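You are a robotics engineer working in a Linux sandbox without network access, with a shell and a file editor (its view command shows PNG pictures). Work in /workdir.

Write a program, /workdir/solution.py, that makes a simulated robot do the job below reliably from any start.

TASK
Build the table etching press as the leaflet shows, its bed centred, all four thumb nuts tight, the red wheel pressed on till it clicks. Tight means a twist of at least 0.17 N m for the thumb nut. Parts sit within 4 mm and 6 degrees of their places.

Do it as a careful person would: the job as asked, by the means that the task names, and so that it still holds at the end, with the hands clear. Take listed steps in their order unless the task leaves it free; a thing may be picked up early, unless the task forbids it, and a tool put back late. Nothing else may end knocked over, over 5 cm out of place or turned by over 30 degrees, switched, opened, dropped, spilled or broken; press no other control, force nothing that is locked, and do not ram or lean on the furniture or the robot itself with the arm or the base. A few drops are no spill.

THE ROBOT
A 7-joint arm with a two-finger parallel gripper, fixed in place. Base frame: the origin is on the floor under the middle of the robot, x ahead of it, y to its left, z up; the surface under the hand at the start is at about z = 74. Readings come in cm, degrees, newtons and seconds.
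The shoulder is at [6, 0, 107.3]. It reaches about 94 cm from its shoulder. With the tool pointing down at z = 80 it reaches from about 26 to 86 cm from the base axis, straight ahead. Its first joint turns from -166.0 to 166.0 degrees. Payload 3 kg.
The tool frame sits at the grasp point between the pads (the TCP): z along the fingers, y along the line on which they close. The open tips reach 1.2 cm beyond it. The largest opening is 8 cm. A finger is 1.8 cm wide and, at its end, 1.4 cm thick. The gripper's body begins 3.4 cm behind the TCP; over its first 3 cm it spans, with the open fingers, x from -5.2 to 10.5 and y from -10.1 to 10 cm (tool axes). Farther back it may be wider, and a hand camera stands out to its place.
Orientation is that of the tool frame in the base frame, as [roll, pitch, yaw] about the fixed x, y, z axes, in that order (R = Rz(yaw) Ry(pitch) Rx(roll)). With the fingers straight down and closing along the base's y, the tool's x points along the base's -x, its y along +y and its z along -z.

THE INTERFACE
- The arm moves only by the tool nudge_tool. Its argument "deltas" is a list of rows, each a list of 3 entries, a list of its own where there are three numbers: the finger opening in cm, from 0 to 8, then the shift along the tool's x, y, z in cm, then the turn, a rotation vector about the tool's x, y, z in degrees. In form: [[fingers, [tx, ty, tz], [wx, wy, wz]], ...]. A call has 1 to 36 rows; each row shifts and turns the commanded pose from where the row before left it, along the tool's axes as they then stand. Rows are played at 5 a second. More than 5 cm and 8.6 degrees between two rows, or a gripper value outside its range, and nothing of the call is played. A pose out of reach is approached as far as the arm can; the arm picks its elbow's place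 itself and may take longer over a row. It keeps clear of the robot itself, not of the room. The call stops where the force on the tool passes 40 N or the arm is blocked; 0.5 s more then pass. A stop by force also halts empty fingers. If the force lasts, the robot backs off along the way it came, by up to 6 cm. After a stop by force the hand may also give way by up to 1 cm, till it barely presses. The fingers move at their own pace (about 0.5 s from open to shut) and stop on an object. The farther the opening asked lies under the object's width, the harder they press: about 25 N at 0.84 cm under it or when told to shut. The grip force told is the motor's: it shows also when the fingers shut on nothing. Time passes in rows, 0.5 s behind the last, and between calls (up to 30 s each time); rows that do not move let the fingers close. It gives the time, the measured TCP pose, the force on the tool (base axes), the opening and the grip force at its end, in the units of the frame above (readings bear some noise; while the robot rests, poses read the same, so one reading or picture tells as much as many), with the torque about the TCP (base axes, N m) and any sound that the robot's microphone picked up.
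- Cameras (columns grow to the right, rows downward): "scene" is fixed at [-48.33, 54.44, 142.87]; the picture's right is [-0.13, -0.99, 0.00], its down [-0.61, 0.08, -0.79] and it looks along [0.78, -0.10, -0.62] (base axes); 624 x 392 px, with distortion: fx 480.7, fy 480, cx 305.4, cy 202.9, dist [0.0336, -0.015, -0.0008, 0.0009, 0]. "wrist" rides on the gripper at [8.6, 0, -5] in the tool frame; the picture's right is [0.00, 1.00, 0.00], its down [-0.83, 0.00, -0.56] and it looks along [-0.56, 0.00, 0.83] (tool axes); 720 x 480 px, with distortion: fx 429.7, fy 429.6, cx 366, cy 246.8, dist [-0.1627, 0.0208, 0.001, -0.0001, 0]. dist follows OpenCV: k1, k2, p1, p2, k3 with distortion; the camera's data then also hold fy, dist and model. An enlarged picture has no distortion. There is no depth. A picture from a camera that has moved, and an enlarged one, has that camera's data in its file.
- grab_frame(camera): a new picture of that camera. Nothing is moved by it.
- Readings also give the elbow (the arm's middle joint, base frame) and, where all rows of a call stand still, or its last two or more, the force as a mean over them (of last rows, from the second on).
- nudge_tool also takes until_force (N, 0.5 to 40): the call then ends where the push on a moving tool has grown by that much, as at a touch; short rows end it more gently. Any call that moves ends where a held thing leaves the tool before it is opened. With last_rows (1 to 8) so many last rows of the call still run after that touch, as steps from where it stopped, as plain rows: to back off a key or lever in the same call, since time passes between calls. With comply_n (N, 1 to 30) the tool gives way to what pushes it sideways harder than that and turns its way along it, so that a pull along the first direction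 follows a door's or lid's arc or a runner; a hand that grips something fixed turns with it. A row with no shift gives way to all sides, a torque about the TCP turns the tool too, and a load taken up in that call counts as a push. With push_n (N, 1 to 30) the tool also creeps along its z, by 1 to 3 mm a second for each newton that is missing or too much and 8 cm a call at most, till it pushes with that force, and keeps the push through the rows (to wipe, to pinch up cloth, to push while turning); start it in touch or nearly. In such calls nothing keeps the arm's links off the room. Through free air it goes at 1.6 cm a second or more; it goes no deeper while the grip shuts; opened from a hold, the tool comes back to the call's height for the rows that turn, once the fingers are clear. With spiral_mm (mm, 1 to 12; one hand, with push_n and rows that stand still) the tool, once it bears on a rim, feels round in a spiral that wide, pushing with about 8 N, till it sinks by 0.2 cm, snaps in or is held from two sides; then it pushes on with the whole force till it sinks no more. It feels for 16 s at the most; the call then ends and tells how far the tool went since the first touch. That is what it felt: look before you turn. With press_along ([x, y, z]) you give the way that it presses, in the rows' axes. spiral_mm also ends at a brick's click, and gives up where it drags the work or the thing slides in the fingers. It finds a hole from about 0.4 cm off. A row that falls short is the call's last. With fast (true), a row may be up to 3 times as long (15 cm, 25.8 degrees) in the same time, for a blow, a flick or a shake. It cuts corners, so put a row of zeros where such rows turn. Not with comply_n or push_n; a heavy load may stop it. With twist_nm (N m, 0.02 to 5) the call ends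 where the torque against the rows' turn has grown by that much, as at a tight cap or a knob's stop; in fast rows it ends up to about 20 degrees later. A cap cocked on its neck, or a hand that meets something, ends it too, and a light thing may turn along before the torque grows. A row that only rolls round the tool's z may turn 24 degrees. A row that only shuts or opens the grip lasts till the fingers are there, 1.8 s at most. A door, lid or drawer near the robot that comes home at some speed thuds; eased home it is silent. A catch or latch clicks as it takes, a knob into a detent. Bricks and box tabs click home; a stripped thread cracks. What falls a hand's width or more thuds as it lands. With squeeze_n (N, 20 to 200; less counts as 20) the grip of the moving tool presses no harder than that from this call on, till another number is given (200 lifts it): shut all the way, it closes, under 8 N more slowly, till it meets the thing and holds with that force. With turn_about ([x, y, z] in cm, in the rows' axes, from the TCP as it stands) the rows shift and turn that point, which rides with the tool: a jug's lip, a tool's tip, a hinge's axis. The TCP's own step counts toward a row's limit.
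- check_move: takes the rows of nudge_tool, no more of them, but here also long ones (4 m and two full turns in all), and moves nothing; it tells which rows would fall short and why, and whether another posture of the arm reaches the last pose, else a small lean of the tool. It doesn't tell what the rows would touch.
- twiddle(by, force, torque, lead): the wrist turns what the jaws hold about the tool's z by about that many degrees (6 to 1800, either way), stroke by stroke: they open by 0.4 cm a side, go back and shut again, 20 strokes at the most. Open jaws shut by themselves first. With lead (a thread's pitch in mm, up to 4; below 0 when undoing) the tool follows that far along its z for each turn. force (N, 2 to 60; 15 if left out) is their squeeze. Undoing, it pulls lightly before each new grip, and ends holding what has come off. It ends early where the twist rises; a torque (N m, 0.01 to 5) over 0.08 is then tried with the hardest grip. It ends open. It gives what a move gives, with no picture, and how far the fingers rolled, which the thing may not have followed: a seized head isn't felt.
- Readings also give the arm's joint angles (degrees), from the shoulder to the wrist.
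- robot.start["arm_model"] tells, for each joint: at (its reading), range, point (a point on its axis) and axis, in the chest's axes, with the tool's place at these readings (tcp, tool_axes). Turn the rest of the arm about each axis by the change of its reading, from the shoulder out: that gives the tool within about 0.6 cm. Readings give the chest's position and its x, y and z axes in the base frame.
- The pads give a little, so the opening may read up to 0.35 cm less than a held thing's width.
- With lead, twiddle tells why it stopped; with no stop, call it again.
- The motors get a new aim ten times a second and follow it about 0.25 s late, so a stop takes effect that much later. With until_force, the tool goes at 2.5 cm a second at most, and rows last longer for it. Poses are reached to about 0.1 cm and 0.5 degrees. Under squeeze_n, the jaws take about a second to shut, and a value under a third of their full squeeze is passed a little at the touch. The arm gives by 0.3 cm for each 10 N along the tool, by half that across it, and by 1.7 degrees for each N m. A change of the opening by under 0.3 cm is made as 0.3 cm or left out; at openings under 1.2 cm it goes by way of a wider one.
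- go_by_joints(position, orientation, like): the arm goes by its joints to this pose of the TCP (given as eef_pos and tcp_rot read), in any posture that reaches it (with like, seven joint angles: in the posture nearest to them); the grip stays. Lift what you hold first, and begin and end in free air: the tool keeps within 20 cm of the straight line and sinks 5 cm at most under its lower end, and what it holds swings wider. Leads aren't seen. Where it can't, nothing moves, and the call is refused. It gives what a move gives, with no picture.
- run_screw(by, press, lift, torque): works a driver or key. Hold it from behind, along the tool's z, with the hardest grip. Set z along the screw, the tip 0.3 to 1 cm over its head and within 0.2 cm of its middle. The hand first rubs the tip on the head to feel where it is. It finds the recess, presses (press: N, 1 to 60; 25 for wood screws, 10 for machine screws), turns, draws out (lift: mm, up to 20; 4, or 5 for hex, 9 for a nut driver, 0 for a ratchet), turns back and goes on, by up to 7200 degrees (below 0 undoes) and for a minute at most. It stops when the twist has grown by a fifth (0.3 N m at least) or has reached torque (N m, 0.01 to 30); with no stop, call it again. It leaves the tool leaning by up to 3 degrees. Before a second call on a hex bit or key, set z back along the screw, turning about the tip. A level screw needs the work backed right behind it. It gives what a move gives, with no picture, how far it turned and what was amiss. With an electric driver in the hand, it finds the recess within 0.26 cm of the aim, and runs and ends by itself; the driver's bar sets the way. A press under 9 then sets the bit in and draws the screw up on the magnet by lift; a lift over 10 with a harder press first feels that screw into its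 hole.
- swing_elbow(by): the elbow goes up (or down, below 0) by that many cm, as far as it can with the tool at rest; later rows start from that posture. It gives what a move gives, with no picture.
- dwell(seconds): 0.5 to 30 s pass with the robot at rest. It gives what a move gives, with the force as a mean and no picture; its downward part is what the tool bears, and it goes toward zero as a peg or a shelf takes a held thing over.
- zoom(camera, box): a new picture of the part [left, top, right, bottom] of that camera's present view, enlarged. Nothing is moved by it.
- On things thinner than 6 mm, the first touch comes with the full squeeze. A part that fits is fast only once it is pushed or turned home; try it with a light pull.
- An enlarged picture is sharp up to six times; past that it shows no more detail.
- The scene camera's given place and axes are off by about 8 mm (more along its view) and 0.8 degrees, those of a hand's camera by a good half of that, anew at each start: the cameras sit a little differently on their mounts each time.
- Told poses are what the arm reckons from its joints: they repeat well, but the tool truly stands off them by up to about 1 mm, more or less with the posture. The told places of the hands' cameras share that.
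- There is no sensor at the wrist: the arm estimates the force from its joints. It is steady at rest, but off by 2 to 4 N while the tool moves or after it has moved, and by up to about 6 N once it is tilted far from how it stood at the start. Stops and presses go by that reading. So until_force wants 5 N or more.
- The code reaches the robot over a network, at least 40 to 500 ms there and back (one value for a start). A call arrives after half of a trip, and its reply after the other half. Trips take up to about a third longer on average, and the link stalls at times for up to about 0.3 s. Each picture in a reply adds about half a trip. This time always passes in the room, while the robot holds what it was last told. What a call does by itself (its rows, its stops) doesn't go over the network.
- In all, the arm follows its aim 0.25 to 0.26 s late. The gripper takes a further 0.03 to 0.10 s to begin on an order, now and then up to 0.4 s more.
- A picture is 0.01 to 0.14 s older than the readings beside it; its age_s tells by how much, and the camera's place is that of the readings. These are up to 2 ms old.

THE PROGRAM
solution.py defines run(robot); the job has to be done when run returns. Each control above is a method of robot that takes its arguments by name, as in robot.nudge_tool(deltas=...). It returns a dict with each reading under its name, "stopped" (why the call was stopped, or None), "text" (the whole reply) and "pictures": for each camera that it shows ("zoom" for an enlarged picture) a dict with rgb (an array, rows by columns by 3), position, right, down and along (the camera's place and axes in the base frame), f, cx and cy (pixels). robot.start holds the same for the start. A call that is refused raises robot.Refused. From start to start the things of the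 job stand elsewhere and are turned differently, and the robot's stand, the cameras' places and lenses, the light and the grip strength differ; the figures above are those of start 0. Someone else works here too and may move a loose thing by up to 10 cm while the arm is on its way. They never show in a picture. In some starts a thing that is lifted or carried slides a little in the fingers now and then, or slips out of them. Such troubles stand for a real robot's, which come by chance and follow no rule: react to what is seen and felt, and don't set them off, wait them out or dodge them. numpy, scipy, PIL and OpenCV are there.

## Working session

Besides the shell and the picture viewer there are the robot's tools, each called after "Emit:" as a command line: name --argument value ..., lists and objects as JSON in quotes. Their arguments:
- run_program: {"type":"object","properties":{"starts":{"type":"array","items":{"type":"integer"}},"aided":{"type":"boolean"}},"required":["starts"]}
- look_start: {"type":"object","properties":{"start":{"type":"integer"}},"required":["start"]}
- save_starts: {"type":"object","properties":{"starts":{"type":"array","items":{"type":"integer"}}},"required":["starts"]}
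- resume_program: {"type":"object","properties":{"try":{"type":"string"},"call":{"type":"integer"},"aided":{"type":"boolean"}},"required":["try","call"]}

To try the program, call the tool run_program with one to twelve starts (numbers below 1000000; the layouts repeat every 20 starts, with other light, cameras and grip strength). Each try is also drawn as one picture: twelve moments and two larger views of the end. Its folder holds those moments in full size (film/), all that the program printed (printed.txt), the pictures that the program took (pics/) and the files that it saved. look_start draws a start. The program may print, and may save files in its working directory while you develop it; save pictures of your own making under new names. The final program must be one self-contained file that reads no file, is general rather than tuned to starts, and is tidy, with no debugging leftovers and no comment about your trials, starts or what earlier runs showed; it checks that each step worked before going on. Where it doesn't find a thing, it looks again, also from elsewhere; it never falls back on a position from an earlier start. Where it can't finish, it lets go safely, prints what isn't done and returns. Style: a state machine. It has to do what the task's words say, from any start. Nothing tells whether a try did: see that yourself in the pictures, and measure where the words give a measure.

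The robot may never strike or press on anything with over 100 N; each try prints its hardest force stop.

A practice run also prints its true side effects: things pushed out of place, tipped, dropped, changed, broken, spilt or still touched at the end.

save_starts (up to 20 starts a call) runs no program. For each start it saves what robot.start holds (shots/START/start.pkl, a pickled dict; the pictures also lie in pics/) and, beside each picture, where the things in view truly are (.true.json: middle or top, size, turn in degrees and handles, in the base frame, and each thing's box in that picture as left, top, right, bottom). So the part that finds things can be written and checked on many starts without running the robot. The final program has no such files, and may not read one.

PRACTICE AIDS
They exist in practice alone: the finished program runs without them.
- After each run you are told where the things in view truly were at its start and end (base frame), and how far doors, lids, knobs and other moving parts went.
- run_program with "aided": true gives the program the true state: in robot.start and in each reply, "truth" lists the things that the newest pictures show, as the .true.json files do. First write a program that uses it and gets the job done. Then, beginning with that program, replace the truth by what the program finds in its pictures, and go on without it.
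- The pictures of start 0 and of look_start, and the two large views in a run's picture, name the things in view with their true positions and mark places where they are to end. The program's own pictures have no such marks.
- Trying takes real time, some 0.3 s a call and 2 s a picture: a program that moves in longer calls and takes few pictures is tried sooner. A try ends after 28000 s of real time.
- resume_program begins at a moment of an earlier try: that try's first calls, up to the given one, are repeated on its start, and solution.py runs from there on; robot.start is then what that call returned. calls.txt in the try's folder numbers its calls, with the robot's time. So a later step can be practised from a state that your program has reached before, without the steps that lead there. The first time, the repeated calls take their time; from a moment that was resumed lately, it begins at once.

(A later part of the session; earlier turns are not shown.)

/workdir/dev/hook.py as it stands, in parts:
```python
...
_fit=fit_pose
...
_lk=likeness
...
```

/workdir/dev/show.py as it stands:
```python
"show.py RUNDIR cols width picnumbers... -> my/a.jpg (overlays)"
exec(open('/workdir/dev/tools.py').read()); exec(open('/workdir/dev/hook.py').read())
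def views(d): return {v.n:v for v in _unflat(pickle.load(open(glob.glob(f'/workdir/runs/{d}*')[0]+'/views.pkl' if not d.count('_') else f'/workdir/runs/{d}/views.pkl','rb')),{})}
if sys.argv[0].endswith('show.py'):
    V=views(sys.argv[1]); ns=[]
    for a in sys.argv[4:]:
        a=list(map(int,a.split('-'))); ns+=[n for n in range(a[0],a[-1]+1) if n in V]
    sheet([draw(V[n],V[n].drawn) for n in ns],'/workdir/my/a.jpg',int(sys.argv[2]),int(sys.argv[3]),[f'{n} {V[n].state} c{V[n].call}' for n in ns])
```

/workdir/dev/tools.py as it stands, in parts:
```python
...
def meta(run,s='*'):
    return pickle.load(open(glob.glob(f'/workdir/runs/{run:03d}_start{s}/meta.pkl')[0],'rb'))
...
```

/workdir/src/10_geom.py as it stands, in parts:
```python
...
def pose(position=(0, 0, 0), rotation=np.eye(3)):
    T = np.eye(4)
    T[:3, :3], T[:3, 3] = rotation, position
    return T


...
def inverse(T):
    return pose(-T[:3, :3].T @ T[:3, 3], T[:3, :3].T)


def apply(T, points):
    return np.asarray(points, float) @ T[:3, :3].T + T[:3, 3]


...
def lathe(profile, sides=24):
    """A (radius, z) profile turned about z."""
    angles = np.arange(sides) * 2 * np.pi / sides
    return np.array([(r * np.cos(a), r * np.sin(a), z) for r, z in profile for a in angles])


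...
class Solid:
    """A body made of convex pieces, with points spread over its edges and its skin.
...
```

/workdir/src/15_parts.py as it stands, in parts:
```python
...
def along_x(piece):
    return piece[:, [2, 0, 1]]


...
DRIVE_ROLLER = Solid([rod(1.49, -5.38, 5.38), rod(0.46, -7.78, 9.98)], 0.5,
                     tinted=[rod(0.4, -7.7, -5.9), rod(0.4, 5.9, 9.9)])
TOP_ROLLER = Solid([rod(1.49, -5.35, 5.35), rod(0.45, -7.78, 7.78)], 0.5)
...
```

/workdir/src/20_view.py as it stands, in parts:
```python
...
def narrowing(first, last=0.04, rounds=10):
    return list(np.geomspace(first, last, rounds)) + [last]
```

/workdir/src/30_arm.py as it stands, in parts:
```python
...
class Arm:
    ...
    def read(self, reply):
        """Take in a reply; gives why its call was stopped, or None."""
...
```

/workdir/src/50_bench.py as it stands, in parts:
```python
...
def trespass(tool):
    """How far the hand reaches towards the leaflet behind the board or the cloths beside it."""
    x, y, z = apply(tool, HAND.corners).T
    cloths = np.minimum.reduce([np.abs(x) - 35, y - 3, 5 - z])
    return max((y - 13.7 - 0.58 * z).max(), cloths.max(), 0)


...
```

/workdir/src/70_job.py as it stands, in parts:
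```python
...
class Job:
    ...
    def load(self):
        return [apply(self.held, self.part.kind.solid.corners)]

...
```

Emit:
run_program --starts '[7]'

```text
start 7: the program ran to its end; ended at 1377 s after 736 calls; force stops 0; side effects: none; picture: runs/013_start7/film.png
truly, at the start (base frame, cm): bronze lower bearing middle [18.1, 59.6, 75.0], turned -127.0 degrees; nylon upper bearing middle [7.8, 49.1, 75.2], turned -30.0 degrees; black yoke middle [20.5, 48.1, 76.2], turned 45.0 degrees; bronze lower bearing middle [12.5, 53.1, 75.0], turned 66.0 degrees; nylon upper bearing middle [33.8, 18.2, 75.8], turned 126.0 degrees; black yoke middle [27.6, 41.0, 76.2], turned 45.0 degrees; dark drive roller middle [34.0, 53.0, 76.5], turned -135.0 degrees; bright top roller middle [28.6, 49.1, 76.5], turned -134.0 degrees; press bed middle [55.9, 17.0, 77.1], turned -45.0 degrees; thumb nut middle [41.8, 8.7, 74.7], turned -45.0 degrees; thumb nut middle [62.8, 6.4, 74.9], turned 134.0 degrees; thumb nut middle [59.2, 2.2, 75.2], turned -136.0 degrees; thumb nut middle [70.0, 13.4, 75.0], turned -73.0 degrees; red hand wheel middle [41.9, 16.2, 77.5], turned 45.0 degrees; table press frame middle [42.8, 32.9, 80.4], turned -45.0 degrees; table etching press leaflet middle [54.0, 54.3, 87.3], turned -45.0 degrees
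truly, at the end (base frame, cm): bronze lower bearing middle [46.4, 29.2, 77.7], turned 134.0 degrees; nylon upper bearing middle [37.1, 38.6, 82.5], turned -45.0 degrees; black yoke middle [37.1, 38.6, 84.3], turned -45.0 degrees; bronze lower bearing middle [37.0, 38.6, 77.7], turned -45.0 degrees; nylon upper bearing middle [46.4, 29.2, 82.5], turned 135.0 degrees; black yoke middle [46.4, 29.3, 84.3], turned 135.0 degrees; dark drive roller middle [42.4, 33.3, 78.2], turned -135.0 degrees; bright top roller middle [41.8, 34.0, 82.0], turned -135.0 degrees; press bed middle [41.8, 33.9, 81.0], turned -46.0 degrees; thumb nut middle [38.9, 40.5, 85.4], turned 111.0 degrees; thumb nut middle [48.2, 31.1, 85.4], turned -174.0 degrees; thumb nut middle [44.6, 27.4, 85.4], turned -79.0 degrees; thumb nut middle [35.2, 36.8, 85.4], turned -28.0 degrees; red hand wheel middle [48.6, 27.0, 78.2], turned 45.0 degrees; table press frame middle [41.7, 33.9, 80.4], turned -45.0 degrees; table press board middle [40.4, 32.5, 75.0], turned -45.0 degrees
the row's line, as far along as the tool got ['stopped', 'text', 'time_s', 'eef_pos', 'tcp_rot', 'ft_force', 'ft_torque', 'opening', 'grip_force', 'joint angles', 'elbow', "joints allow a turn about the tool's z of", 'chest position', 'chest axes', 'stopped in row 14', 'pictures']
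   held pic 173 like 0.89 at [-0.32  0.    0.56] moved [ 0.05  0.   -0.06] [-0.3 -2.2 -0.3] open 5.20 grip 28.5
(array([ 0.58, -0.12, -0.06]), np.float64(0.6711508868926299))
== release call 713 pic 173 t=1334 real=2302 wheel [ 9.3  -0.09  3.21] tilt 0
== check call 715 pic 173 t=1337 real=2305 wheel [ 9.3  -0.1   3.21] tilt 0
   frame pic 174 [-0.83 -0.01 -0.03] 0.03 score 0.57
   check [ 0.84 -0.15  0.03] 2.397903053342686 [0.69]
   frame pic 175 [-0.87 -0.   -0.02] 0.03 score 0.66
   check [ 0.86 -0.11 -0.06] 1.3257001673851099 [0.65, 0.62]
== approach call 720 pic 175 t=1347 real=2312 wheel [ 9.19 -0.11  3.21] tilt 1
   identify pic 176 wheel [ 9.21 -0.09  3.26] tilt 1 [0.64 0.65 0.57]
   follow pic 176 True like 0.57 [0.02 0.02 0.05] [-0.  -0.3 -0.1]
== grip call 724 pic 176 t=1352 real=2318 wheel [ 9.21 -0.09  3.26] tilt 1
   follow pic 177 True like 0.54 [0.04 0.01 0.04] [0.  0.9 0.7]
== press_wheel call 727 pic 177 t=1359 real=2325 wheel [ 9.25 -0.08  3.31] tilt 0
time_s: 1363.5
eef_pos: [49.11, 26.55, 78.55]
tcp_rot: [-179.6, 28.4, -45.8]
ft_force: [15.0, -14.2, -1.0]
ft_torque: [-0.1, -0.02, 0.22]
opening: 5.2
grip_force: 27.8
joint angles: [19.1, 28.5, 6.7, 126.3, 37.6, 41.1, -140.9]
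elbow: [26.82, 8.2, 131.12]
joints allow a turn about the tool's z of: [270.0, -130.0]
chest position: [0.03, -0.03, 107.29]
chest axes: [[1.0, 0.0, -0.0004], [0.0, 1.0, 0.0003], [0.0004, -0.0003, 1.0]] ['stopped', 'text', 'time_s', 'eef_pos', 'tcp_rot', 'ft_force', 'ft_torque', 'opening', 'grip_force', 'joint angles', 'elbow', "joints allow a turn about the tool's z of", 'chest position', 'chest axes', 'pictures']
   held pic 178 like 0.90 at [-0.32  0.    0.55] moved [0.08 0.   0.08] [-0.4 -0.7 -0.1] open 5.20 grip 27.8
(array([ 0.08, -0.02, -0.06]), np.float64(0.7897682802448928))
== release call 729 pic 178 t=1364 real=2341 wheel [ 8.41 -0.02  3.22] tilt 0
== check call 731 pic 178 t=1368 real=2346 wheel [ 8.36 -0.04  3.21] tilt 0
   frame pic 179 [-0.87 -0.   -0.02] 0.03 score 0.04
   check [ 0.03 -0.03  0.03] 2.1426683035266074 [0.7]
== choose call 734 pic 179 t=1373 real=2350 
== finish call 734 pic 179 t=1373 real=2350 
The press is built.
END calls 736 pics 179 t 1376.6 real 2352
```

```bash
cd /workdir; ls runs/013_start7 | grep -v state_; grep -v "^time_s\|^eef\|^tcp\|^chest\|^elbow\|^joint\|^opening\|^grip_\|identify\|follow\|^== grip\|^== release\|^== check\|^== insert\|^== approach" runs/013_start7/printed.txt | sed 's/stop: stopped in row \([0-9]*\): the force.*/stop F row \1/' | cut -c1-150 | awk '/== tighten/{exit} {print}' | grep -v "frame pic" | head -95
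```

```text
calls.txt
film
film.png
pics
printed.txt
solution.py
views.pkl
== find_press call 0 pic 0 t=0 real=0 
== survey call 15 pic 7 t=18 real=18 
== choose call 72 pic 28 t=130 real=136 
== carry call 82 pic 30 t=151 real=155 bronze bearing [-35.74  -7.1    0.08] tilt 0
   held pic 31 like 0.83 at [1.11 0.01 0.94] moved [-0.09  0.01  0.06] [0.2 0.4 0.8] open 2.03 grip 28.3
   steer err [ 0.   -0.02  0.07] [-0.3 -0.2  0.3] F [1.8 3.3 1.8]
   steer err [-0.04  0.05 -0.01] [ 0.2  0.1 -0.2] F [0.1 1.9 3.6]
   held pic 33 like 0.79 at [1.13 0.03 0.95] moved [0.02 0.03 0.02] [-0.1 -2.  -0.9] open 2.03 grip 28.2
   home? True [-0.07  0.04  3.72] 2.3 short 3.80
   check [-0.06 -0.02 -0.04] 0.1966001000289882 [0.8]
== choose call 96 pic 34 t=171 real=187 
== carry call 105 pic 36 t=188 real=203 bronze bearing [-36.45   1.42   0.06] tilt 0
   held pic 37 like 0.84 at [1.23 0.01 0.85] moved [-0.06  0.01  0.04] [0.2 0.3 0.7] open 2.03 grip 28.2
   steer err [ 0.02  0.06 -0.05] [-0.2 -0.2 -0.1] F [ 0.5 -1.3  1.4]
   steer err [-0.05  0.04  0.05] [ 0.2  0.1 -0.1] F [-0.5  0.2  0.8]
   held pic 39 like 0.87 at [1.23 0.02 0.83] moved [ 0.01  0.01 -0.02] [ 1.5 -1.  -0.6] open 2.03 grip 27.7
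   home? True [-0.06  0.04  3.97] 1.8 short 3.95
   check [-0.04 -0.02 -0.01] 0.64388867052876 [0.78]
== choose call 119 pic 40 t=208 real=235 
== carry call 128 pic 42 t=224 real=254 dark roller [-21.5    8.02   1.5 ] tilt 0
   held pic 43 like 0.69 at [-1.46  0.01  0.43] moved [-0.14  0.01 -0.1 ] [ 7.8 -1.9  0. ] open 2.96 grip 27.8
   steer err [-0.04  0.02 -0.05] [-0.2  0.2 -0.1] F [ 1.3  0.9 -6.1]
   [call 135 nudge_tool] stop F row 32
   steer err [ 0.09 -0.02  1.49] [-0.  -0.4 -0.2] F [ 0.1  0.6 -2.8]
   held pic 45 like 0.63 at [-1.19 -0.    0.53] moved [ 0.27 -0.02  0.1 ] [-0.   6.8  0.4] open 2.96 grip 28.5
   home? False [ 0.37 -0.01  1.05] 7.3 short 0.05
Setback: the dark roller did not go in
== recover call 137 pic 45 t=240 real=281 dark roller [0.35 0.04 4.33] tilt 7
== carry call 137 pic 45 t=240 real=281 dark roller [0.35 0.04 4.33] tilt 7
   held pic 46 like 0.76 at [-1.4  -0.02  0.55] moved [-0.21 -0.02  0.02] [0.  0.3 0.1] open 2.96 grip 27.7
   steer err [ 0.08 -0.01 -0.02] [ 0.1 -0.1  0.1] F [ 0.7  0.4 -4.9]
   steer err [-0.1   0.03  0.37] [ 0.1 -0.1  0.1] F [-0.2  0.6 -0.6]
   held pic 48 like 0.69 at [-1.36 -0.    0.55] moved [ 0.04  0.02 -0.  ] [-0.1  0.2 -0.4] open 2.96 grip 28.2
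   home? True [-0.06  0.02  0.02] 0.6 short 0.05
   check [-0.08  0.02 -0.12] 0.4224247268519176 [0.72]
== choose call 148 pic 49 t=259 real=309 
== carry call 157 pic 51 t=274 real=327 bed [20.47 -1.99  2.16] tilt 0
   held pic 52 like 0.74 at [0.01 9.38 1.05] moved [-0.02 -0.02  0.07] [ 0.2 -0.7 -0.1] open 1.20 grip 27.8
   steer err [ 0.04 -0.06 -0.05] [-0.1 -0.2  0.1] F [ 1.7  0.8 -2.1]
   steer err [-0.06  0.11  0.22] [-0.  -0.1 -0.4] F [ 0.1 -0.3  4.6]
   held pic 54 like 0.84 at [0.01 9.39 0.99] moved [ 0.01  0.   -0.06] [-0.   0.1  0.1] open 1.20 grip 27.9
   home? True [ 0.    0.11 -0.08] 0.5 short 0.05
   check [0.01 0.02 0.03] 0.6374401782388408 [0.8]
== choose call 170 pic 55 t=293 real=359 
== carry call 179 pic 57 t=307 real=377 bright roller [-21.55   1.56   1.45] tilt 0
   held pic 58 like 0.70 at [0.01 0.03 0.22] moved [-0.    0.03 -0.17] [ 0.2 -1.4 -1.2] open 2.96 grip 28.1
   steer err [0.04 0.03 0.05] [-0.1  0.2  0.1] F [-2.3  2.1 -3.7]
   steer err [-0.09  0.01  0.41] [-0.1 -0.2 -0.4] F [-0.9 -2.6  6.4]
   held pic 60 like 0.73 at [ 0.01 -0.01  0.3 ] moved [ 0.   -0.03  0.07] [-0.1 -1.1  0.5] open 2.96 grip 27.1
   home? True [-0.1  -0.02 -0.01] 1.6 short 0.05
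   check [-0.02  0.12 -0.08] 1.2360349075167714 [0.76]
== choose call 192 pic 61 t=329 real=408 
== carry call 201 pic 63 t=344 real=424 nylon bearing [-36.28 -13.27   0.27] tilt 0
   held pic 64 like 0.73 at [1.4  0.   1.22] moved [ 0.05  0.   -0.03] [0.  0.7 0.6] open 2.02 grip 28.4
   steer err [ 0.01 -0.07 -0.01] [-0.2  0.3 -0.3] F [-0.6  0.4  1.8]
   steer err [0.05 0.03 0.1 ] [ 0.2 -0.1  0.2] F [-0.1 -0.6  1.7]
   held pic 66 like 0.79 at [1.42 0.01 1.22] moved [0.02 0.01 0.  ] [-0.4 -0.2 -0.3] open 2.02 grip 27.5
   home? True [0.04 0.01 0.99] 0.6 short 0.95
   check [ 0.04 -0.07  0.85] 2.4650336099259027 [0.82]
   check [0.05 0.02 0.68] 1.7333578772755962 [0.73, 0.77]
== press_home call 217 pic 68 t=367 real=458 nylon bearing [-6.58 -0.01  8.29] tilt 2
   check [-0.01 -0.09  0.18] 2.122422740134344 [0.83]
== choose call 224 pic 69 t=380 real=472 
== carry call 232 pic 71 t=396 real=489 nylon bearing [  3.99 -16.72   0.82] tilt 20
   held pic 72 like 0.76 at [0.89 0.02 1.63] moved [-0.03  0.02  0.03] [-0.2  0.   0.8] open 2.02 grip 28.0
   steer err [-0.01 -0.09 -0.01] [-0.4  0.2  0.1] F [-0.9  3.5 -0.1]
   steer err [0.01 0.01 0.08] [-0.  -0.2  0.2] F [0.4 1.2 2.1]
   held pic 74 like 0.82 at [0.9  0.02 1.64] moved [0.01 0.   0.  ] [-0.1  0.2  0. ] open 2.02 grip 28.1
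   home? True [ 0.02 -0.    0.83] 0.3 short 0.80
   check [ 0.02 -0.1   0.91] 2.1856604679726983 [0.82]
   check [ 0.09 -0.02  0.78] 1.8423264284439835 [0.77, 0.56]
== press_home call 247 pic 76 t=416 real=519 nylon bearing [ 6.67 -0.    8.4 ] tilt 2
   check [ 0.01 -0.09  0.22] 1.5411441746329795 [0.79]
== choose call 254 pic 77 t=428 real=533 
== carry call 263 pic 79 t=443 real=551 yoke [-26.53  -5.     1.26] tilt 1
   held pic 80 like 0.90 at [-0.01 -0.    0.97] moved [-0. -0. -0.] [0.  0.1 0.1] open 1.72 grip 28.3
   steer err [-0.04  0.02 -0.  ] [-0.1 -0.   0.1] F [0.6 2.5 0.5]
   steer err [ 0.02 -0.02  0.33] [-0.1 -0.  -0. ] F [-0.1  0.7  8.8]
   held pic 82 like 0.83 at [0.02 0.   0.96] moved [ 0.03  0.01 -0.01] [-1.1  0.5  0. ] open 1.72 grip 27.3
   home? True [ 0.02 -0.05 -0.01] 1.2 short 0.05
   check [ 0.01 -0.14  0.4 ] 3.3767087525581494 [0.82]
   check [ 0.06 -0.   -0.06] 0.09724158019223715 [0.76, 0.71]
== choose call 277 pic 84 t=462 real=578 
== carry call 285 pic 86 t=474 real=595 yoke [-16.53  -4.98   1.25] tilt 1
   held pic 87 like 0.85 at [0.04 0.   0.91] moved [ 0.    0.   -0.01] [-0.5  0.4 -0.2] open 1.76 grip 28.1
   steer err [ 0.08 -0.05 -0.02] [-0.3 -0.1  0.1] F [0.1 0.8 0.6]
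   steer err [-0.03  0.02  0.3 ] [0.1 0.4 0.1] F [-1.4 -0.8  4.8]
   held pic 89 like 0.87 at [0.04 0.   0.91] moved [ 0. -0. -0.] [0.6 0.5 0. ] open 1.76 grip 27.8
   home? True [-0.04  0.02 -0.05] 0.5 short 0.05
   check [ 0.02 -0.08  0.34] 4.110423097362195 [0.84]
   check [ 0.02  0.02 -0.04] 0.6807260830665637 [0.77, 0.75]
== choose call 299 pic 91 t=494 real=626 
== locate call 307 pic 93 t=509 real=639 thumb nut [ 16.45 -17.75  -0.18] tilt 1
== carry call 320 pic 96 t=532 real=661 thumb nut [ 16.44 -17.75  -0.22] tilt 0
   held pic 97 like 0.87 at [0.05 0.01 0.92] moved [ 0.03  0.01 -0.01] [ 0.1  0.3 -1. ] open 2.41 grip 28.0
```

```bash
cd /workdir && awk '/== tighten/{n++} n==1{print} /== release/&&n==1{exit}' runs/013_start7/printed.txt | cut -c1-170; echo; grep -B1 -A2 "twist.*asked\|torque" runs/013_start7/printed.txt | grep -v "^--\|^ft_t\|^open\|^grip" | cut -c1-150 | tail -22; grep -n -i "heard\|click" runs/013_start7/printed.txt | cut -c1-200; grep "frame pic" runs/013_start7/printed.txt | awk '{printf "%s ",$NF}'
```

```text
== tighten call 329 pic 99 t=544 real=682 thumb nut [-6.65  2.53 11.15] tilt 0
   open twist -0.08 [  22.4   16.    26.1  133.3  -13.4   33.  -165.3] [-0.05 -0.05 -0.04]
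   turned 240.0 twist -0.121 [4.81 2.12 2.7 ] 2.39 [0.05 0.04 1.53] 553.2 332
   open twist -0.08 [  22.7   16.1   25.7  133.2  -13.1   32.9 -165.7] [-0.   -0.02 -0.01]
   turned 480.0 twist 0.01 [-0.14  0.71  3.2 ] 2.26 [-0.02 -0.01  1.42] 561.9 335
   open twist -0.021 [  21.3   16.2   27.1  133.5  -14.2   32.5 -165. ] [-0.03 -0.09  0.03]
   turned 720.0 twist 0.17 [2.26 3.39 2.8 ] 2.41 [0.03 0.04 1.33] 571.7 338
   open twist -0.05 [  22.1   16.3   26.3  133.4  -13.7   32.5 -164.9] [-0.07 -0.05  0.01]
   turned 960.0 twist 0.02 [2.26 2.4  3.  ] 2.39 [ 0.02 -0.    1.29] 580.3 341
   open twist -0.172 [  23.3   16.2   25.1  133.3  -13.5   32.6 -164.5] [-0.05 -0.02  0.03]
   turned 1200.0 twist 0.13 [3.11 3.25 2.5 ] 2.26 [0.   0.01 1.21] 588.9 344
   open twist 0.031 [  24.1   16.3   24.4  133.3  -12.7   32.6 -164.8] [-0.04 -0.05  0.01]
   turned 1440.0 twist 0.02 [3.18 3.32 2.4 ] 2.39 [0.05 0.02 1.16] 598.1 347
   open twist 0.09 [  24.6   16.3   23.7  133.3  -12.1   32.4 -165.1] [ 0.05 -0.04 -0.  ]
   turned 1680.0 twist -0.04 [0.64 2.19 4.2 ] 2.41 [-0.01  0.01  1.06] 607.9 350
   open twist -0.01 [  25.2   16.3   23.2  133.5  -12.4   32.  -164.4] [-0.03 -0.05 -0.01]
   turned 1920.0 twist 0.019 [3.39 5.09 3.4 ] 2.26 [0.04 0.02 0.99] 616.9 353
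   open twist -0.012 [  25.6   16.3   22.8  133.5  -12.5   31.7 -164.3] [-0.06 -0.04 -0.05]
   turned 2160.0 twist 0.129 [-2.12  1.13  2.1 ] 2.31 [-0.07 -0.04  0.91] 629.9 356
   open twist -0.02 [  25.8   16.4   22.6  133.4  -12.5   32.  -164.1] [-0.01 -0.   -0.01]
   [call 359 nudge_tool] stop: stopped in row 8: the torque grew by the amount asked; the commanded pose is now the measu 
   turned 2400.0 twist 0.37 [-0.35  1.34 -0.3 ] 2.27 [-0.05 -0.02  0.87] 637.6 359
== release call 359 pic 99 t=638 real=960 thumb nut [-6.65  2.53 11.15] tilt 0

   turned 2370.0 twist 0.1 [-0.85  4.24 -1.  ] 2.27 [ 0.07 -0.02  0.87] 1209.0 638
== release call 638 pic 150 t=1209 real=2145 thumb nut [ 6.55 -2.71 11.14] tilt 0
ft_force: [16.8, -16.2, -1.9]
chest axes: [[1.0, 0.0, -0.0004], [0.0, 1.0, 0.0004], [0.0004, -0.0004, 1.0]]
heard: snap ['stopped', 'text', 'time_s', 'eef_pos', 'tcp_rot', 'ft_force', 'ft_torque', 'opening', 'grip_force', 'joint angles', 'elbow', "joints all
   held pic 157 like 0.00 at [ 0.51 -0.01  0.52] moved [0. 0. 0.] [ 0.1 -0.   0.1] open 5.20 grip 27.8
(array([0.28, 0.04, 0.02]), np.float64(0.695395616206478))
ft_force: [13.4, -16.8, -0.4]
chest position: [0.04, -0.03, 107.29]
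chest axes: [[1.0, 0.0, -0.0005], [0.0, 1.0, 0.0003], [0.0005, -0.0003, 1.0]] ['stopped', 'text', 'time_s', 'eef_pos', 'tcp_rot', 'ft_force', 'ft_torq
   held pic 168 like 0.63 at [ 0.35 -0.01  0.62] moved [ 0.03 -0.01 -0.01] [ 0.5 -1.3 -0.3] open 5.20 grip 28.0
(array([ 0.31, -0.1 ,  0.05]), np.float64(2.4565305864131908))
ft_force: [-1.5, 1.6, 0.8]
chest axes: [[1.0, 0.0, 0.0], [0.0, 1.0, 0.0], [0.0, 0.0, 1.0]]
stopped in row 14: the force on the tool changed by as much as was asked; the commanded pose now lies on the row's line, as far along as the tool got 
   held pic 173 like 0.89 at [-0.32  0.    0.56] moved [ 0.05  0.   -0.06] [-0.3 -2.2 -0.3] open 5.20 grip 28.5
(array([ 0.58, -0.12, -0.06]), np.float64(0.6711508868926299))
ft_force: [15.0, -14.2, -1.0]
chest position: [0.03, -0.03, 107.29]
chest axes: [[1.0, 0.0, -0.0004], [0.0, 1.0, 0.0003], [0.0004, -0.0003, 1.0]] ['stopped', 'text', 'time_s', 'eef_pos', 'tcp_rot', 'ft_force', 'ft_torq
   held pic 178 like 0.90 at [-0.32  0.    0.55] moved [0.08 0.   0.08] [-0.4 -0.7 -0.1] open 5.20 grip 27.8
(array([ 0.08, -0.02, -0.06]), np.float64(0.7897682802448928))
500:   [call 660 nudge_tool] stop: None ['heard: snap']
513:heard: snap ['stopped', 'text', 'time_s', 'eef_pos', 'tcp_rot', 'ft_force', 'ft_torque', 'opening', 'grip_force', 'joint angles', 'elbow', "joints allow a turn about the tool's z of", 'chest posit
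0.71 0.73 0.66 0.77 0.67 0.70 0.70 0.63 0.70 0.65 0.69 0.70 0.67 0.67 0.69 0.63 0.63 0.67 0.64 0.67 0.70 0.70 0.65 0.69 0.77 0.72 0.81 0.69 0.75 0.56 0.67 0.70 0.63 0.70 0.68 0.62 0.38 0.62 0.65 0.62 0.66 0.57 0.66 0.04 
```

```bash
cd /workdir; awk 'NR>=330 && NR<=545' runs/013_start7/printed.txt | grep -v "^time_s\|^eef\|^tcp\|^chest\|^elbow\|^joint\|^opening\|^grip_\|follow\|^== grip\|^== release\|^== check\|^== insert\|open twist\|steer\|frame pic\|^ft_\|^heard" | grep -v "turned [0-9]\{3\}\.\|turned 1" | sed 's/stop: stopped in row \([0-9]*\): the \([a-z]*\).*/stop \2 row \1/' | cut -c1-140
```

```text
   [call 454 nudge_tool] stop force row 7
Setback: the fingers met something
== recover call 455 pic 115 t=833 real=1352 thumb nut [33.01  5.41  0.16] tilt 45
== locate call 455 pic 115 t=833 real=1352 thumb nut [33.01  5.41  0.16] tilt 45
   identify pic 116 thumb nut [32.98  5.39  0.14] tilt 44 [0.8]
== approach call 459 pic 116 t=837 real=1357 thumb nut [32.98  5.39  0.14] tilt 44
   identify pic 117 thumb nut [33.02  5.45 -0.02] tilt 44 [0.79 0.81]
== approach call 464 pic 117 t=844 real=1363 thumb nut [33.02  5.45 -0.02] tilt 44
   identify pic 118 thumb nut [33.01  5.46 -0.01] tilt 44 [0.77 0.81 0.79]
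   [call 468 nudge_tool] stop force row 7
Setback: the fingers met something
== recover call 469 pic 118 t=854 real=1374 thumb nut [33.01  5.46 -0.01] tilt 44
== locate call 469 pic 118 t=854 real=1374 thumb nut [33.01  5.46 -0.01] tilt 44
   identify pic 119 thumb nut [32.97  5.4   0.13] tilt 44 [0.79]
== approach call 473 pic 119 t=858 real=1378 thumb nut [32.97  5.4   0.13] tilt 44
   identify pic 120 thumb nut [32.99  5.43  0.05] tilt 44 [0.75 0.87]
== approach call 478 pic 120 t=867 real=1387 thumb nut [32.99  5.43  0.05] tilt 44
   identify pic 121 thumb nut [33.    5.44  0.06] tilt 44 [0.76 0.86 0.8 ]
== carry call 487 pic 122 t=886 real=1409 thumb nut [33.01  5.44  0.06] tilt 44
   held pic 123 like 0.83 at [-0.02  0.03  1.36] moved [-0.06  0.03  0.1 ] [-2.5  2.6  1.2] open 2.25 grip 28.6
   held pic 125 like 0.82 at [0.02 0.03 1.37] moved [ 0.04 -0.    0.01] [ 0.3 -0.1  0.3] open 2.25 grip 28.0
   home? True [ 0.05 -0.09  0.65] 0.5 short 0.75
== tighten call 496 pic 125 t=895 real=1432 thumb nut [-6.61 -2.7  11.11] tilt 0
   [call 511 nudge_tool] stop torque row 4
   check [0.02 0.01 0.29] 1.2848138489227388 [0.86]
   check [ 0.04 -0.    0.38] 0.401747690823171 [0.83, 0.87]
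== approach call 517 pic 127 t=954 real=1574 thumb nut [-6.61 -2.62 10.85] tilt 0
   identify pic 128 thumb nut [-6.61 -2.62 10.82] tilt 0 [0.88 0.85 0.85]
== approach call 520 pic 128 t=960 real=1580 thumb nut [-6.61 -2.62 10.82] tilt 0
   identify pic 129 thumb nut [-6.62 -2.63 10.82] tilt 0 [0.86 0.88 0.89]
== approach call 523 pic 129 t=964 real=1585 thumb nut [-6.62 -2.63 10.82] tilt 0
   identify pic 130 thumb nut [-6.61 -2.64 10.83] tilt 0 [0.88 0.88 0.9 ]
== approach call 526 pic 130 t=969 real=1590 thumb nut [-6.61 -2.64 10.83] tilt 0
   identify pic 131 thumb nut [-6.62 -2.64 10.85] tilt 0 [0.89 0.89 0.88]
== approach call 529 pic 131 t=973 real=1595 thumb nut [-6.62 -2.64 10.85] tilt 0
   identify pic 132 thumb nut [-6.61 -2.64 10.84] tilt 0 [0.88 0.88 0.88]
== approach call 532 pic 132 t=978 real=1600 thumb nut [-6.61 -2.64 10.84] tilt 0
   identify pic 133 thumb nut [-6.62 -2.65 10.85] tilt 0 [0.87 0.89 0.87]
== approach call 535 pic 133 t=982 real=1605 thumb nut [-6.62 -2.65 10.85] tilt 0
   identify pic 134 thumb nut [-6.61 -2.66 10.87] tilt 0 [0.89 0.87 0.88]
== approach call 538 pic 134 t=986 real=1610 thumb nut [-6.61 -2.66 10.87] tilt 0
   identify pic 135 thumb nut [-6.61 -2.63 10.83] tilt 0 [0.87 0.87 0.89]
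== approach call 541 pic 135 t=991 real=1615 thumb nut [-6.61 -2.63 10.83] tilt 0
   identify pic 136 thumb nut [-6.61 -2.63 10.81] tilt 0 [0.87 0.87 0.85]
== tighten call 547 pic 137 t=1002 real=1628 thumb nut [-6.62 -2.62 10.79] tilt 1
   [call 562 nudge_tool] stop torque row 9
   check [ 0.02 -0.07  0.2 ] 0.8430983666576026 [0.83]
== choose call 566 pic 138 t=1050 real=1755 
== approach call 566 pic 138 t=1050 real=1755 thumb nut [ 33.3  -10.1    0.27] tilt 89
   identify pic 139 thumb nut [ 33.31 -10.11   0.24] tilt 90 [0.8  0.69]
== carry call 575 pic 140 t=1068 real=1773 thumb nut [ 33.3  -10.1    0.22] tilt 89
== set_down call 575 pic 140 t=1068 real=1773 thumb nut [ 33.3  -10.1    0.22] tilt 89
   held pic 141 like 0.84 at [0.17 0.01 0.77] moved [ 0.11  0.01 -0.08] [-0.2 -3.8 -0. ] open 2.26 grip 28.0
== locate call 582 pic 141 t=1082 real=1792 thumb nut [37.02 -9.01 -0.19] tilt 6
   identify pic 142 thumb nut [37.05 -9.01 -0.13] tilt 1 [0.87]
== approach call 586 pic 142 t=1087 real=1798 thumb nut [37.05 -9.01 -0.13] tilt 1
   identify pic 143 thumb nut [37.07 -9.01 -0.2 ] tilt 1 [0.84 0.88]
== carry call 595 pic 144 t=1101 real=1812 thumb nut [37.06 -9.01 -0.2 ] tilt 1
   held pic 145 like 0.90 at [0.06 0.01 0.94] moved [ 0.1   0.01 -0.06] [-0.1  0.4  1. ] open 2.26 grip 27.8
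   [call 603 nudge_tool] stop force row 5
   held pic 147 like 0.93 at [0.07 0.01 0.92] moved [ 0.01 -0.   -0.02] [-0.   0.6  1. ] open 2.26 grip 27.9
   home? False [-0.06  0.08  1.3 ] 0.6 short 0.75
Setback: the thumb nut did not go in
== recover call 605 pic 147 t=1111 real=1834 thumb nut [ 6.51 -2.48 11.76] tilt 1
== carry call 605 pic 147 t=1111 real=1834 thumb nut [ 6.51 -2.48 11.76] tilt 1
   held pic 148 like 0.92 at [0.05 0.01 0.93] moved [-0.02 -0.    0.01] [-0.  -0.1  0.8] open 2.26 grip 28.3
   held pic 150 like 0.93 at [0.08 0.01 0.92] moved [ 0.03  0.   -0.01] [-0.1  0.   1. ] open 2.26 grip 27.9
   home? True [ 0.01 -0.12  0.68] 0.1 short 0.75
== tighten call 611 pic 150 t=1116 real=1846 thumb nut [ 6.55 -2.71 11.14] tilt 0
   turned 2130.0 twist 0.121 [-1.84 -2.83  3.2 ] 2.41 [-0.06 -0.02  1.01] 1199.2 635
   [call 638 nudge_tool] stop torque row 12
   turned 2370.0 twist 0.1 [-0.85  4.24 -1.  ] 2.27 [ 0.07 -0.02  0.87] 1209.0 638
   check [-0.03 -0.02  0.09] 0.5353190169119113 [0.88]
== choose call 642 pic 151 t=1215 real=2152 
== approach call 642 pic 151 t=1215 real=2152 wheel [ 11.23 -12.49   2.76] tilt 2
   identify pic 152 wheel [ 11.22 -12.42   2.65] tilt 2 [0.65 0.66]
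== carry call 651 pic 153 t=1230 real=2167 wheel [ 11.22 -12.39   2.52] tilt 1
   held pic 154 like 0.64 at [ 0.51 -0.01  0.52] moved [ 0.09 -0.01 -0.08] [ 0.5 -0.4 -0.9] open 5.21 grip 28.4
   held pic 156 like 0.00 at [ 0.51 -0.01  0.52] moved [-0.  0.  0.] [ 0. -0.  0.] open 5.21 grip 28.2
   home? True [ 1.01  0.05 -0.08] 0.1 short 1.35
== press_wheel call 659 pic 156 t=1239 real=2181 wheel [10.22  0.03  3.16] tilt 0
   [call 660 nudge_tool] stop: None ['heard: snap']
   held pic 157 like 0.00 at [ 0.51 -0.01  0.52] moved [0. 0. 0.] [ 0.1 -0.   0.1] open 5.20 grip 27.8
(array([0.28, 0.04, 0.02]), np.float64(0.695395616206478))
   check [0.58 0.18 0.06] 2.1651481919904505 [0.68]
   check [ 0.57 -0.01 -0.03] 1.306354471010043 [0.66, 0.62]
== approach call 668 pic 159 t=1255 real=2210 wheel [9.57 0.01 3.23] tilt 1
   identify pic 160 wheel [9.56 0.01 3.23] tilt 1 [0.65 0.61 0.69]
== locate call 675 pic 161 t=1270 real=2221 wheel [9.56 0.01 3.23] tilt 1
   identify pic 162 wheel [ 9.57 -0.03  3.36] tilt 2 [0.69]
== approach call 678 pic 162 t=1273 real=2225 wheel [ 9.57 -0.03  3.36] tilt 2
   identify pic 163 wheel [ 9.57 -0.    3.31] tilt 2 [0.68 0.69]
== locate call 685 pic 164 t=1286 real=2235 wheel [ 9.57 -0.    3.31] tilt 2
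   identify pic 165 wheel [ 9.59 -0.04  3.36] tilt 2 [0.69]
== approach call 688 pic 165 t=1289 real=2238 wheel [ 9.59 -0.04  3.36] tilt 2
   identify pic 166 wheel [ 9.57 -0.01  3.25] tilt 1 [0.63 0.66]
== press_wheel call 695 pic 167 t=1302 real=2251 wheel [9.55 0.   3.2 ] tilt 1
```

View /workdir/runs/013_start7/film.png

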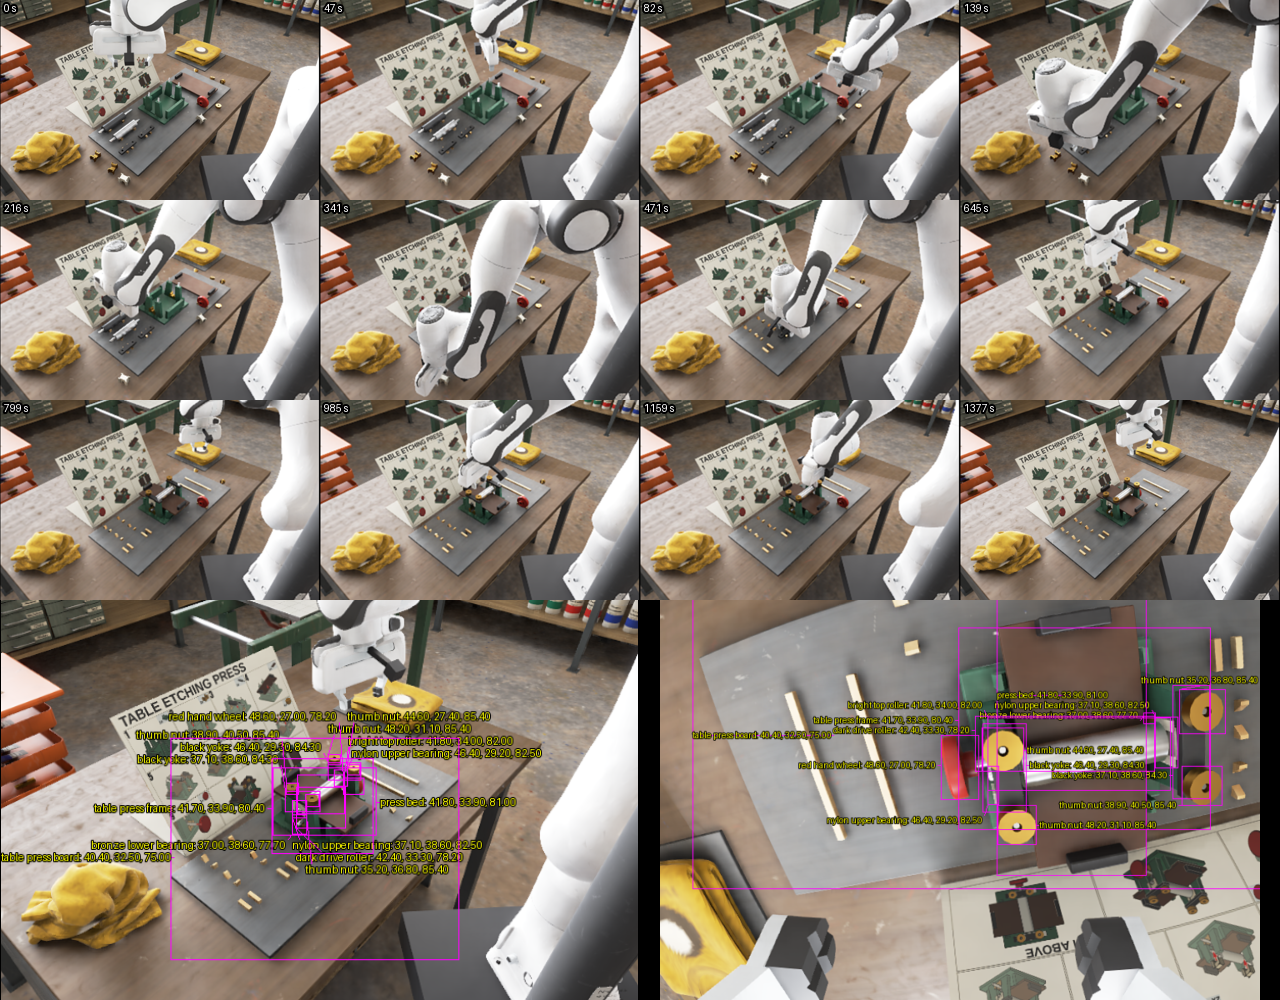

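```bash
cd /workdir; cat > dev/t11.py <<'EOF'
exec(open('/workdir/dev/show.py').read())
V=views('013_start7')
for n in (115,117,118,121,122): print(n,V[n].tool[:3,3],V[n].tool[:3,2],V[n].tool[:3,1],V[n].opening,trespass(V[n].tool@pose(7*Z*(n<122))))
EOF
python3 dev/t11.py; sed -n '454,455p;468,469p' runs/013_start7/calls.txt | cut -c1-200; python3 dev/show.py 013_start7 3 600 42 43 58 115 118 156
```

```text
115 [36.36  5.36  7.22] [-0.4  -0.01 -0.92] [-0.28  0.95  0.11] 4.0 1.9979339053006093
117 [36.23  5.17  7.34] [-0.4   0.05 -0.91] [0.11 0.99 0.  ] 4.0 1.7767282534995053
118 [36.23  5.34  7.2 ] [-0.4   0.03 -0.91] [0.08 1.   0.  ] 4.0 1.909977645265696
121 [36.03  5.15  7.55] [-0.37  0.02 -0.93] [-0.52  0.82  0.23] 3.09 1.452055190893383
122 [33.59  5.29  1.17] [-0.36  0.03 -0.93] [-0.52  0.82  0.22] 3.09 1.2811996946497883
454 831.7 s nudge_tool
455 833.2 s nudge_tool
468 852.1 s nudge_tool
469 853.8 s nudge_tool
```

View /workdir/my/a.jpg

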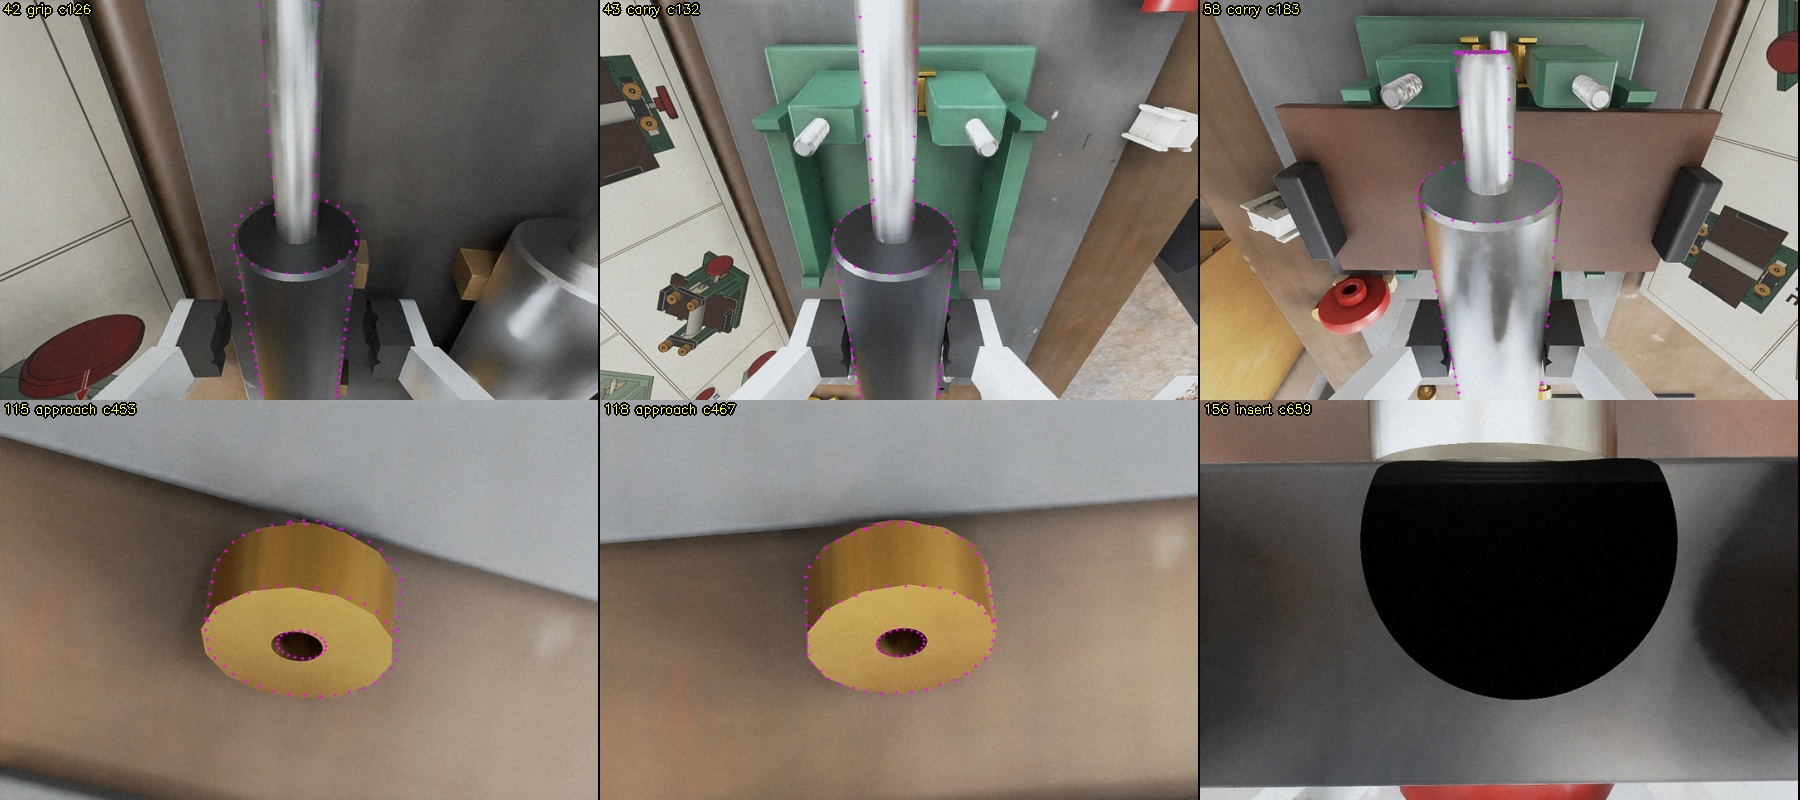

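```bash
cd /workdir && cat > dev/r4.py <<'EOF'
exec(open('/workdir/dev/show.py').read())
V=views('013_start7')
FE=pickle.load(open('dev/FE2.pkl','rb'))
for s,(run,F,E) in FE.items():
    for t in meta(run,s)[0]['truth']:
        if 'shirt' in t['name'] or 'rag' in t['name'] or 'cloth' in t['name']: print(s,t['name'],t['size'],t['foot_top_z'],apply(inverse(F),t['centre']))
def roller(end,R=1.5,L=5.4,c=.1,r=.5,l=7.8,sr=.12,sl=.2,step=.3):
    return Solid([along_x(lathe([(R-c,-L),(R,-L+c),(R,L-c),(R-c,L)])),along_x(lathe([(r-sr,-l),(r,-l+sl),(r,l+end-sl),(r-sr,l+end)]))],step)
import time
for kw in (None,{},dict(R=1.49,r=.49),dict(c=.12),dict(c=.08),dict(step=.5)):
  for end,old,ns,hs,p in((2.2,DRIVE_ROLLER,(12,41,42),(43,46,48),(-21.5,8,1.6)),(0,TOP_ROLLER,(13,56,57),(58,60),(-21.5,1.6,1.6))):
    S=old if kw is None else roller(end,**kw); vs=[V[n] for n in ns]
    T=_fit(vs,S,pose(p),narrowing(.2))[0]; H=inverse(vs[-1].tool)@T
    o=[]
    for n in (ns[-1],)+hs:
        v=V[n]; T2=_fit([v],S,v.tool@H,narrowing(.2,.03),((.5,.2,.5),(5,20,5)),v.tool[:3,:3])[0]; h=inverse(v.tool)@T2; o.append('%s %.1f %.2f'%(h[[0,2],3],np.degrees(h[2,0]),_lk(v,S,T2)))
    print(kw,T[:3,3],H[[0,2],3],np.array([_lk(v,S,T) for v in vs]),'|',' | '.join(o))
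EOF
python3 dev/r4.py
```

```text
None [-21.51   8.01   1.49] [-1.34  0.54] [0.   0.65 0.51] | [-1.46  0.45] 2.3 0.65 | [-1.45  0.38] 2.9 0.70 | [-1.48  0.53] -2.4 0.63 | [-0.9   0.51] -4.1 0.09
None [-21.55   1.54   1.44] [0.  0.4] [0.59 0.58 0.63] | [0.  0.4] 1.2 0.62 | [0.01 0.24] 2.5 0.70 | [0.  0.3] 3.9 0.77
{} [-21.53   7.99   1.55] [-1.35  0.47] [0.   0.53 0.71] | [-1.37  0.45] 0.6 0.74 | [-1.37  0.47] 0.3 0.81 | [-1.37  0.6 ] -4.7 0.78 | [-1.13  0.57] -4.5 0.33
{} [-21.56   1.53   1.53] [-0.01  0.32] [0.56 0.55 0.62] | [0.   0.41] -0.2 0.65 | [0.   0.32] 0.6 0.77 | [-0.    0.31] 2.4 0.83
{'R': 1.49, 'r': 0.49} [-21.53   7.98   1.57] [-1.35  0.46] [0.   0.55 0.72] | [-1.35  0.46] 0.3 0.75 | [-1.34  0.46] 0.1 0.80 | [-1.34  0.58] -4.9 0.79 | [-1.08  0.52] -4.6 0.32
{'R': 1.49, 'r': 0.49} [-21.56   1.53   1.53] [-0.01  0.32] [0.57 0.55 0.61] | [0.   0.37] -0.1 0.66 | [0.   0.28] 0.8 0.75 | [0.   0.27] 2.6 0.82
{'c': 0.12} [-21.53   7.99   1.56] [-1.35  0.47] [0.   0.53 0.7 ] | [-1.35  0.46] 0.4 0.74 | [-1.35  0.48] 0.1 0.81 | [-1.39  0.46] -1.6 0.56 | [-1.11  0.57] -4.5 0.33
{'c': 0.12} [-21.56   1.53   1.53] [-0.01  0.32] [0.58 0.55 0.61] | [0.   0.41] -0.3 0.64 | [0.   0.32] 0.5 0.74 | [-0.    0.31] 2.4 0.82
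{'c': 0.08} [-21.54   7.99   1.54] [-1.36  0.48] [0.   0.55 0.7 ] | [-1.41  0.49] 0.6 0.74 | [-1.4  0.5] 0.3 0.77 | [-1.39  0.6 ] -4.6 0.77 | [-1.14  0.56] -4.5 0.35
{'c': 0.08} [-21.57   1.53   1.51] [-0.01  0.34] [0.55 0.52 0.61] | [-0.   0.4] -0.0 0.61 | [-0.    0.29] 0.9 0.74 | [-0.   0.3] 2.6 0.84
{'step': 0.5} [-21.53   7.99   1.56] [-1.35  0.47] [0.   0.56 0.69] | [-1.38  0.49] 0.3 0.74 | [-1.37  0.49] 0.2 0.79 | [-1.37  0.57] -4.4 0.77 | [-1.12  0.56] -4.4 0.34
{'step': 0.5} [-21.56   1.53   1.53] [-0.01  0.32] [0.53 0.52 0.62] | [-0.    0.39] -0.0 0.62 | [0.   0.32] 0.6 0.73 | [-0.    0.31] 2.4 0.83
```

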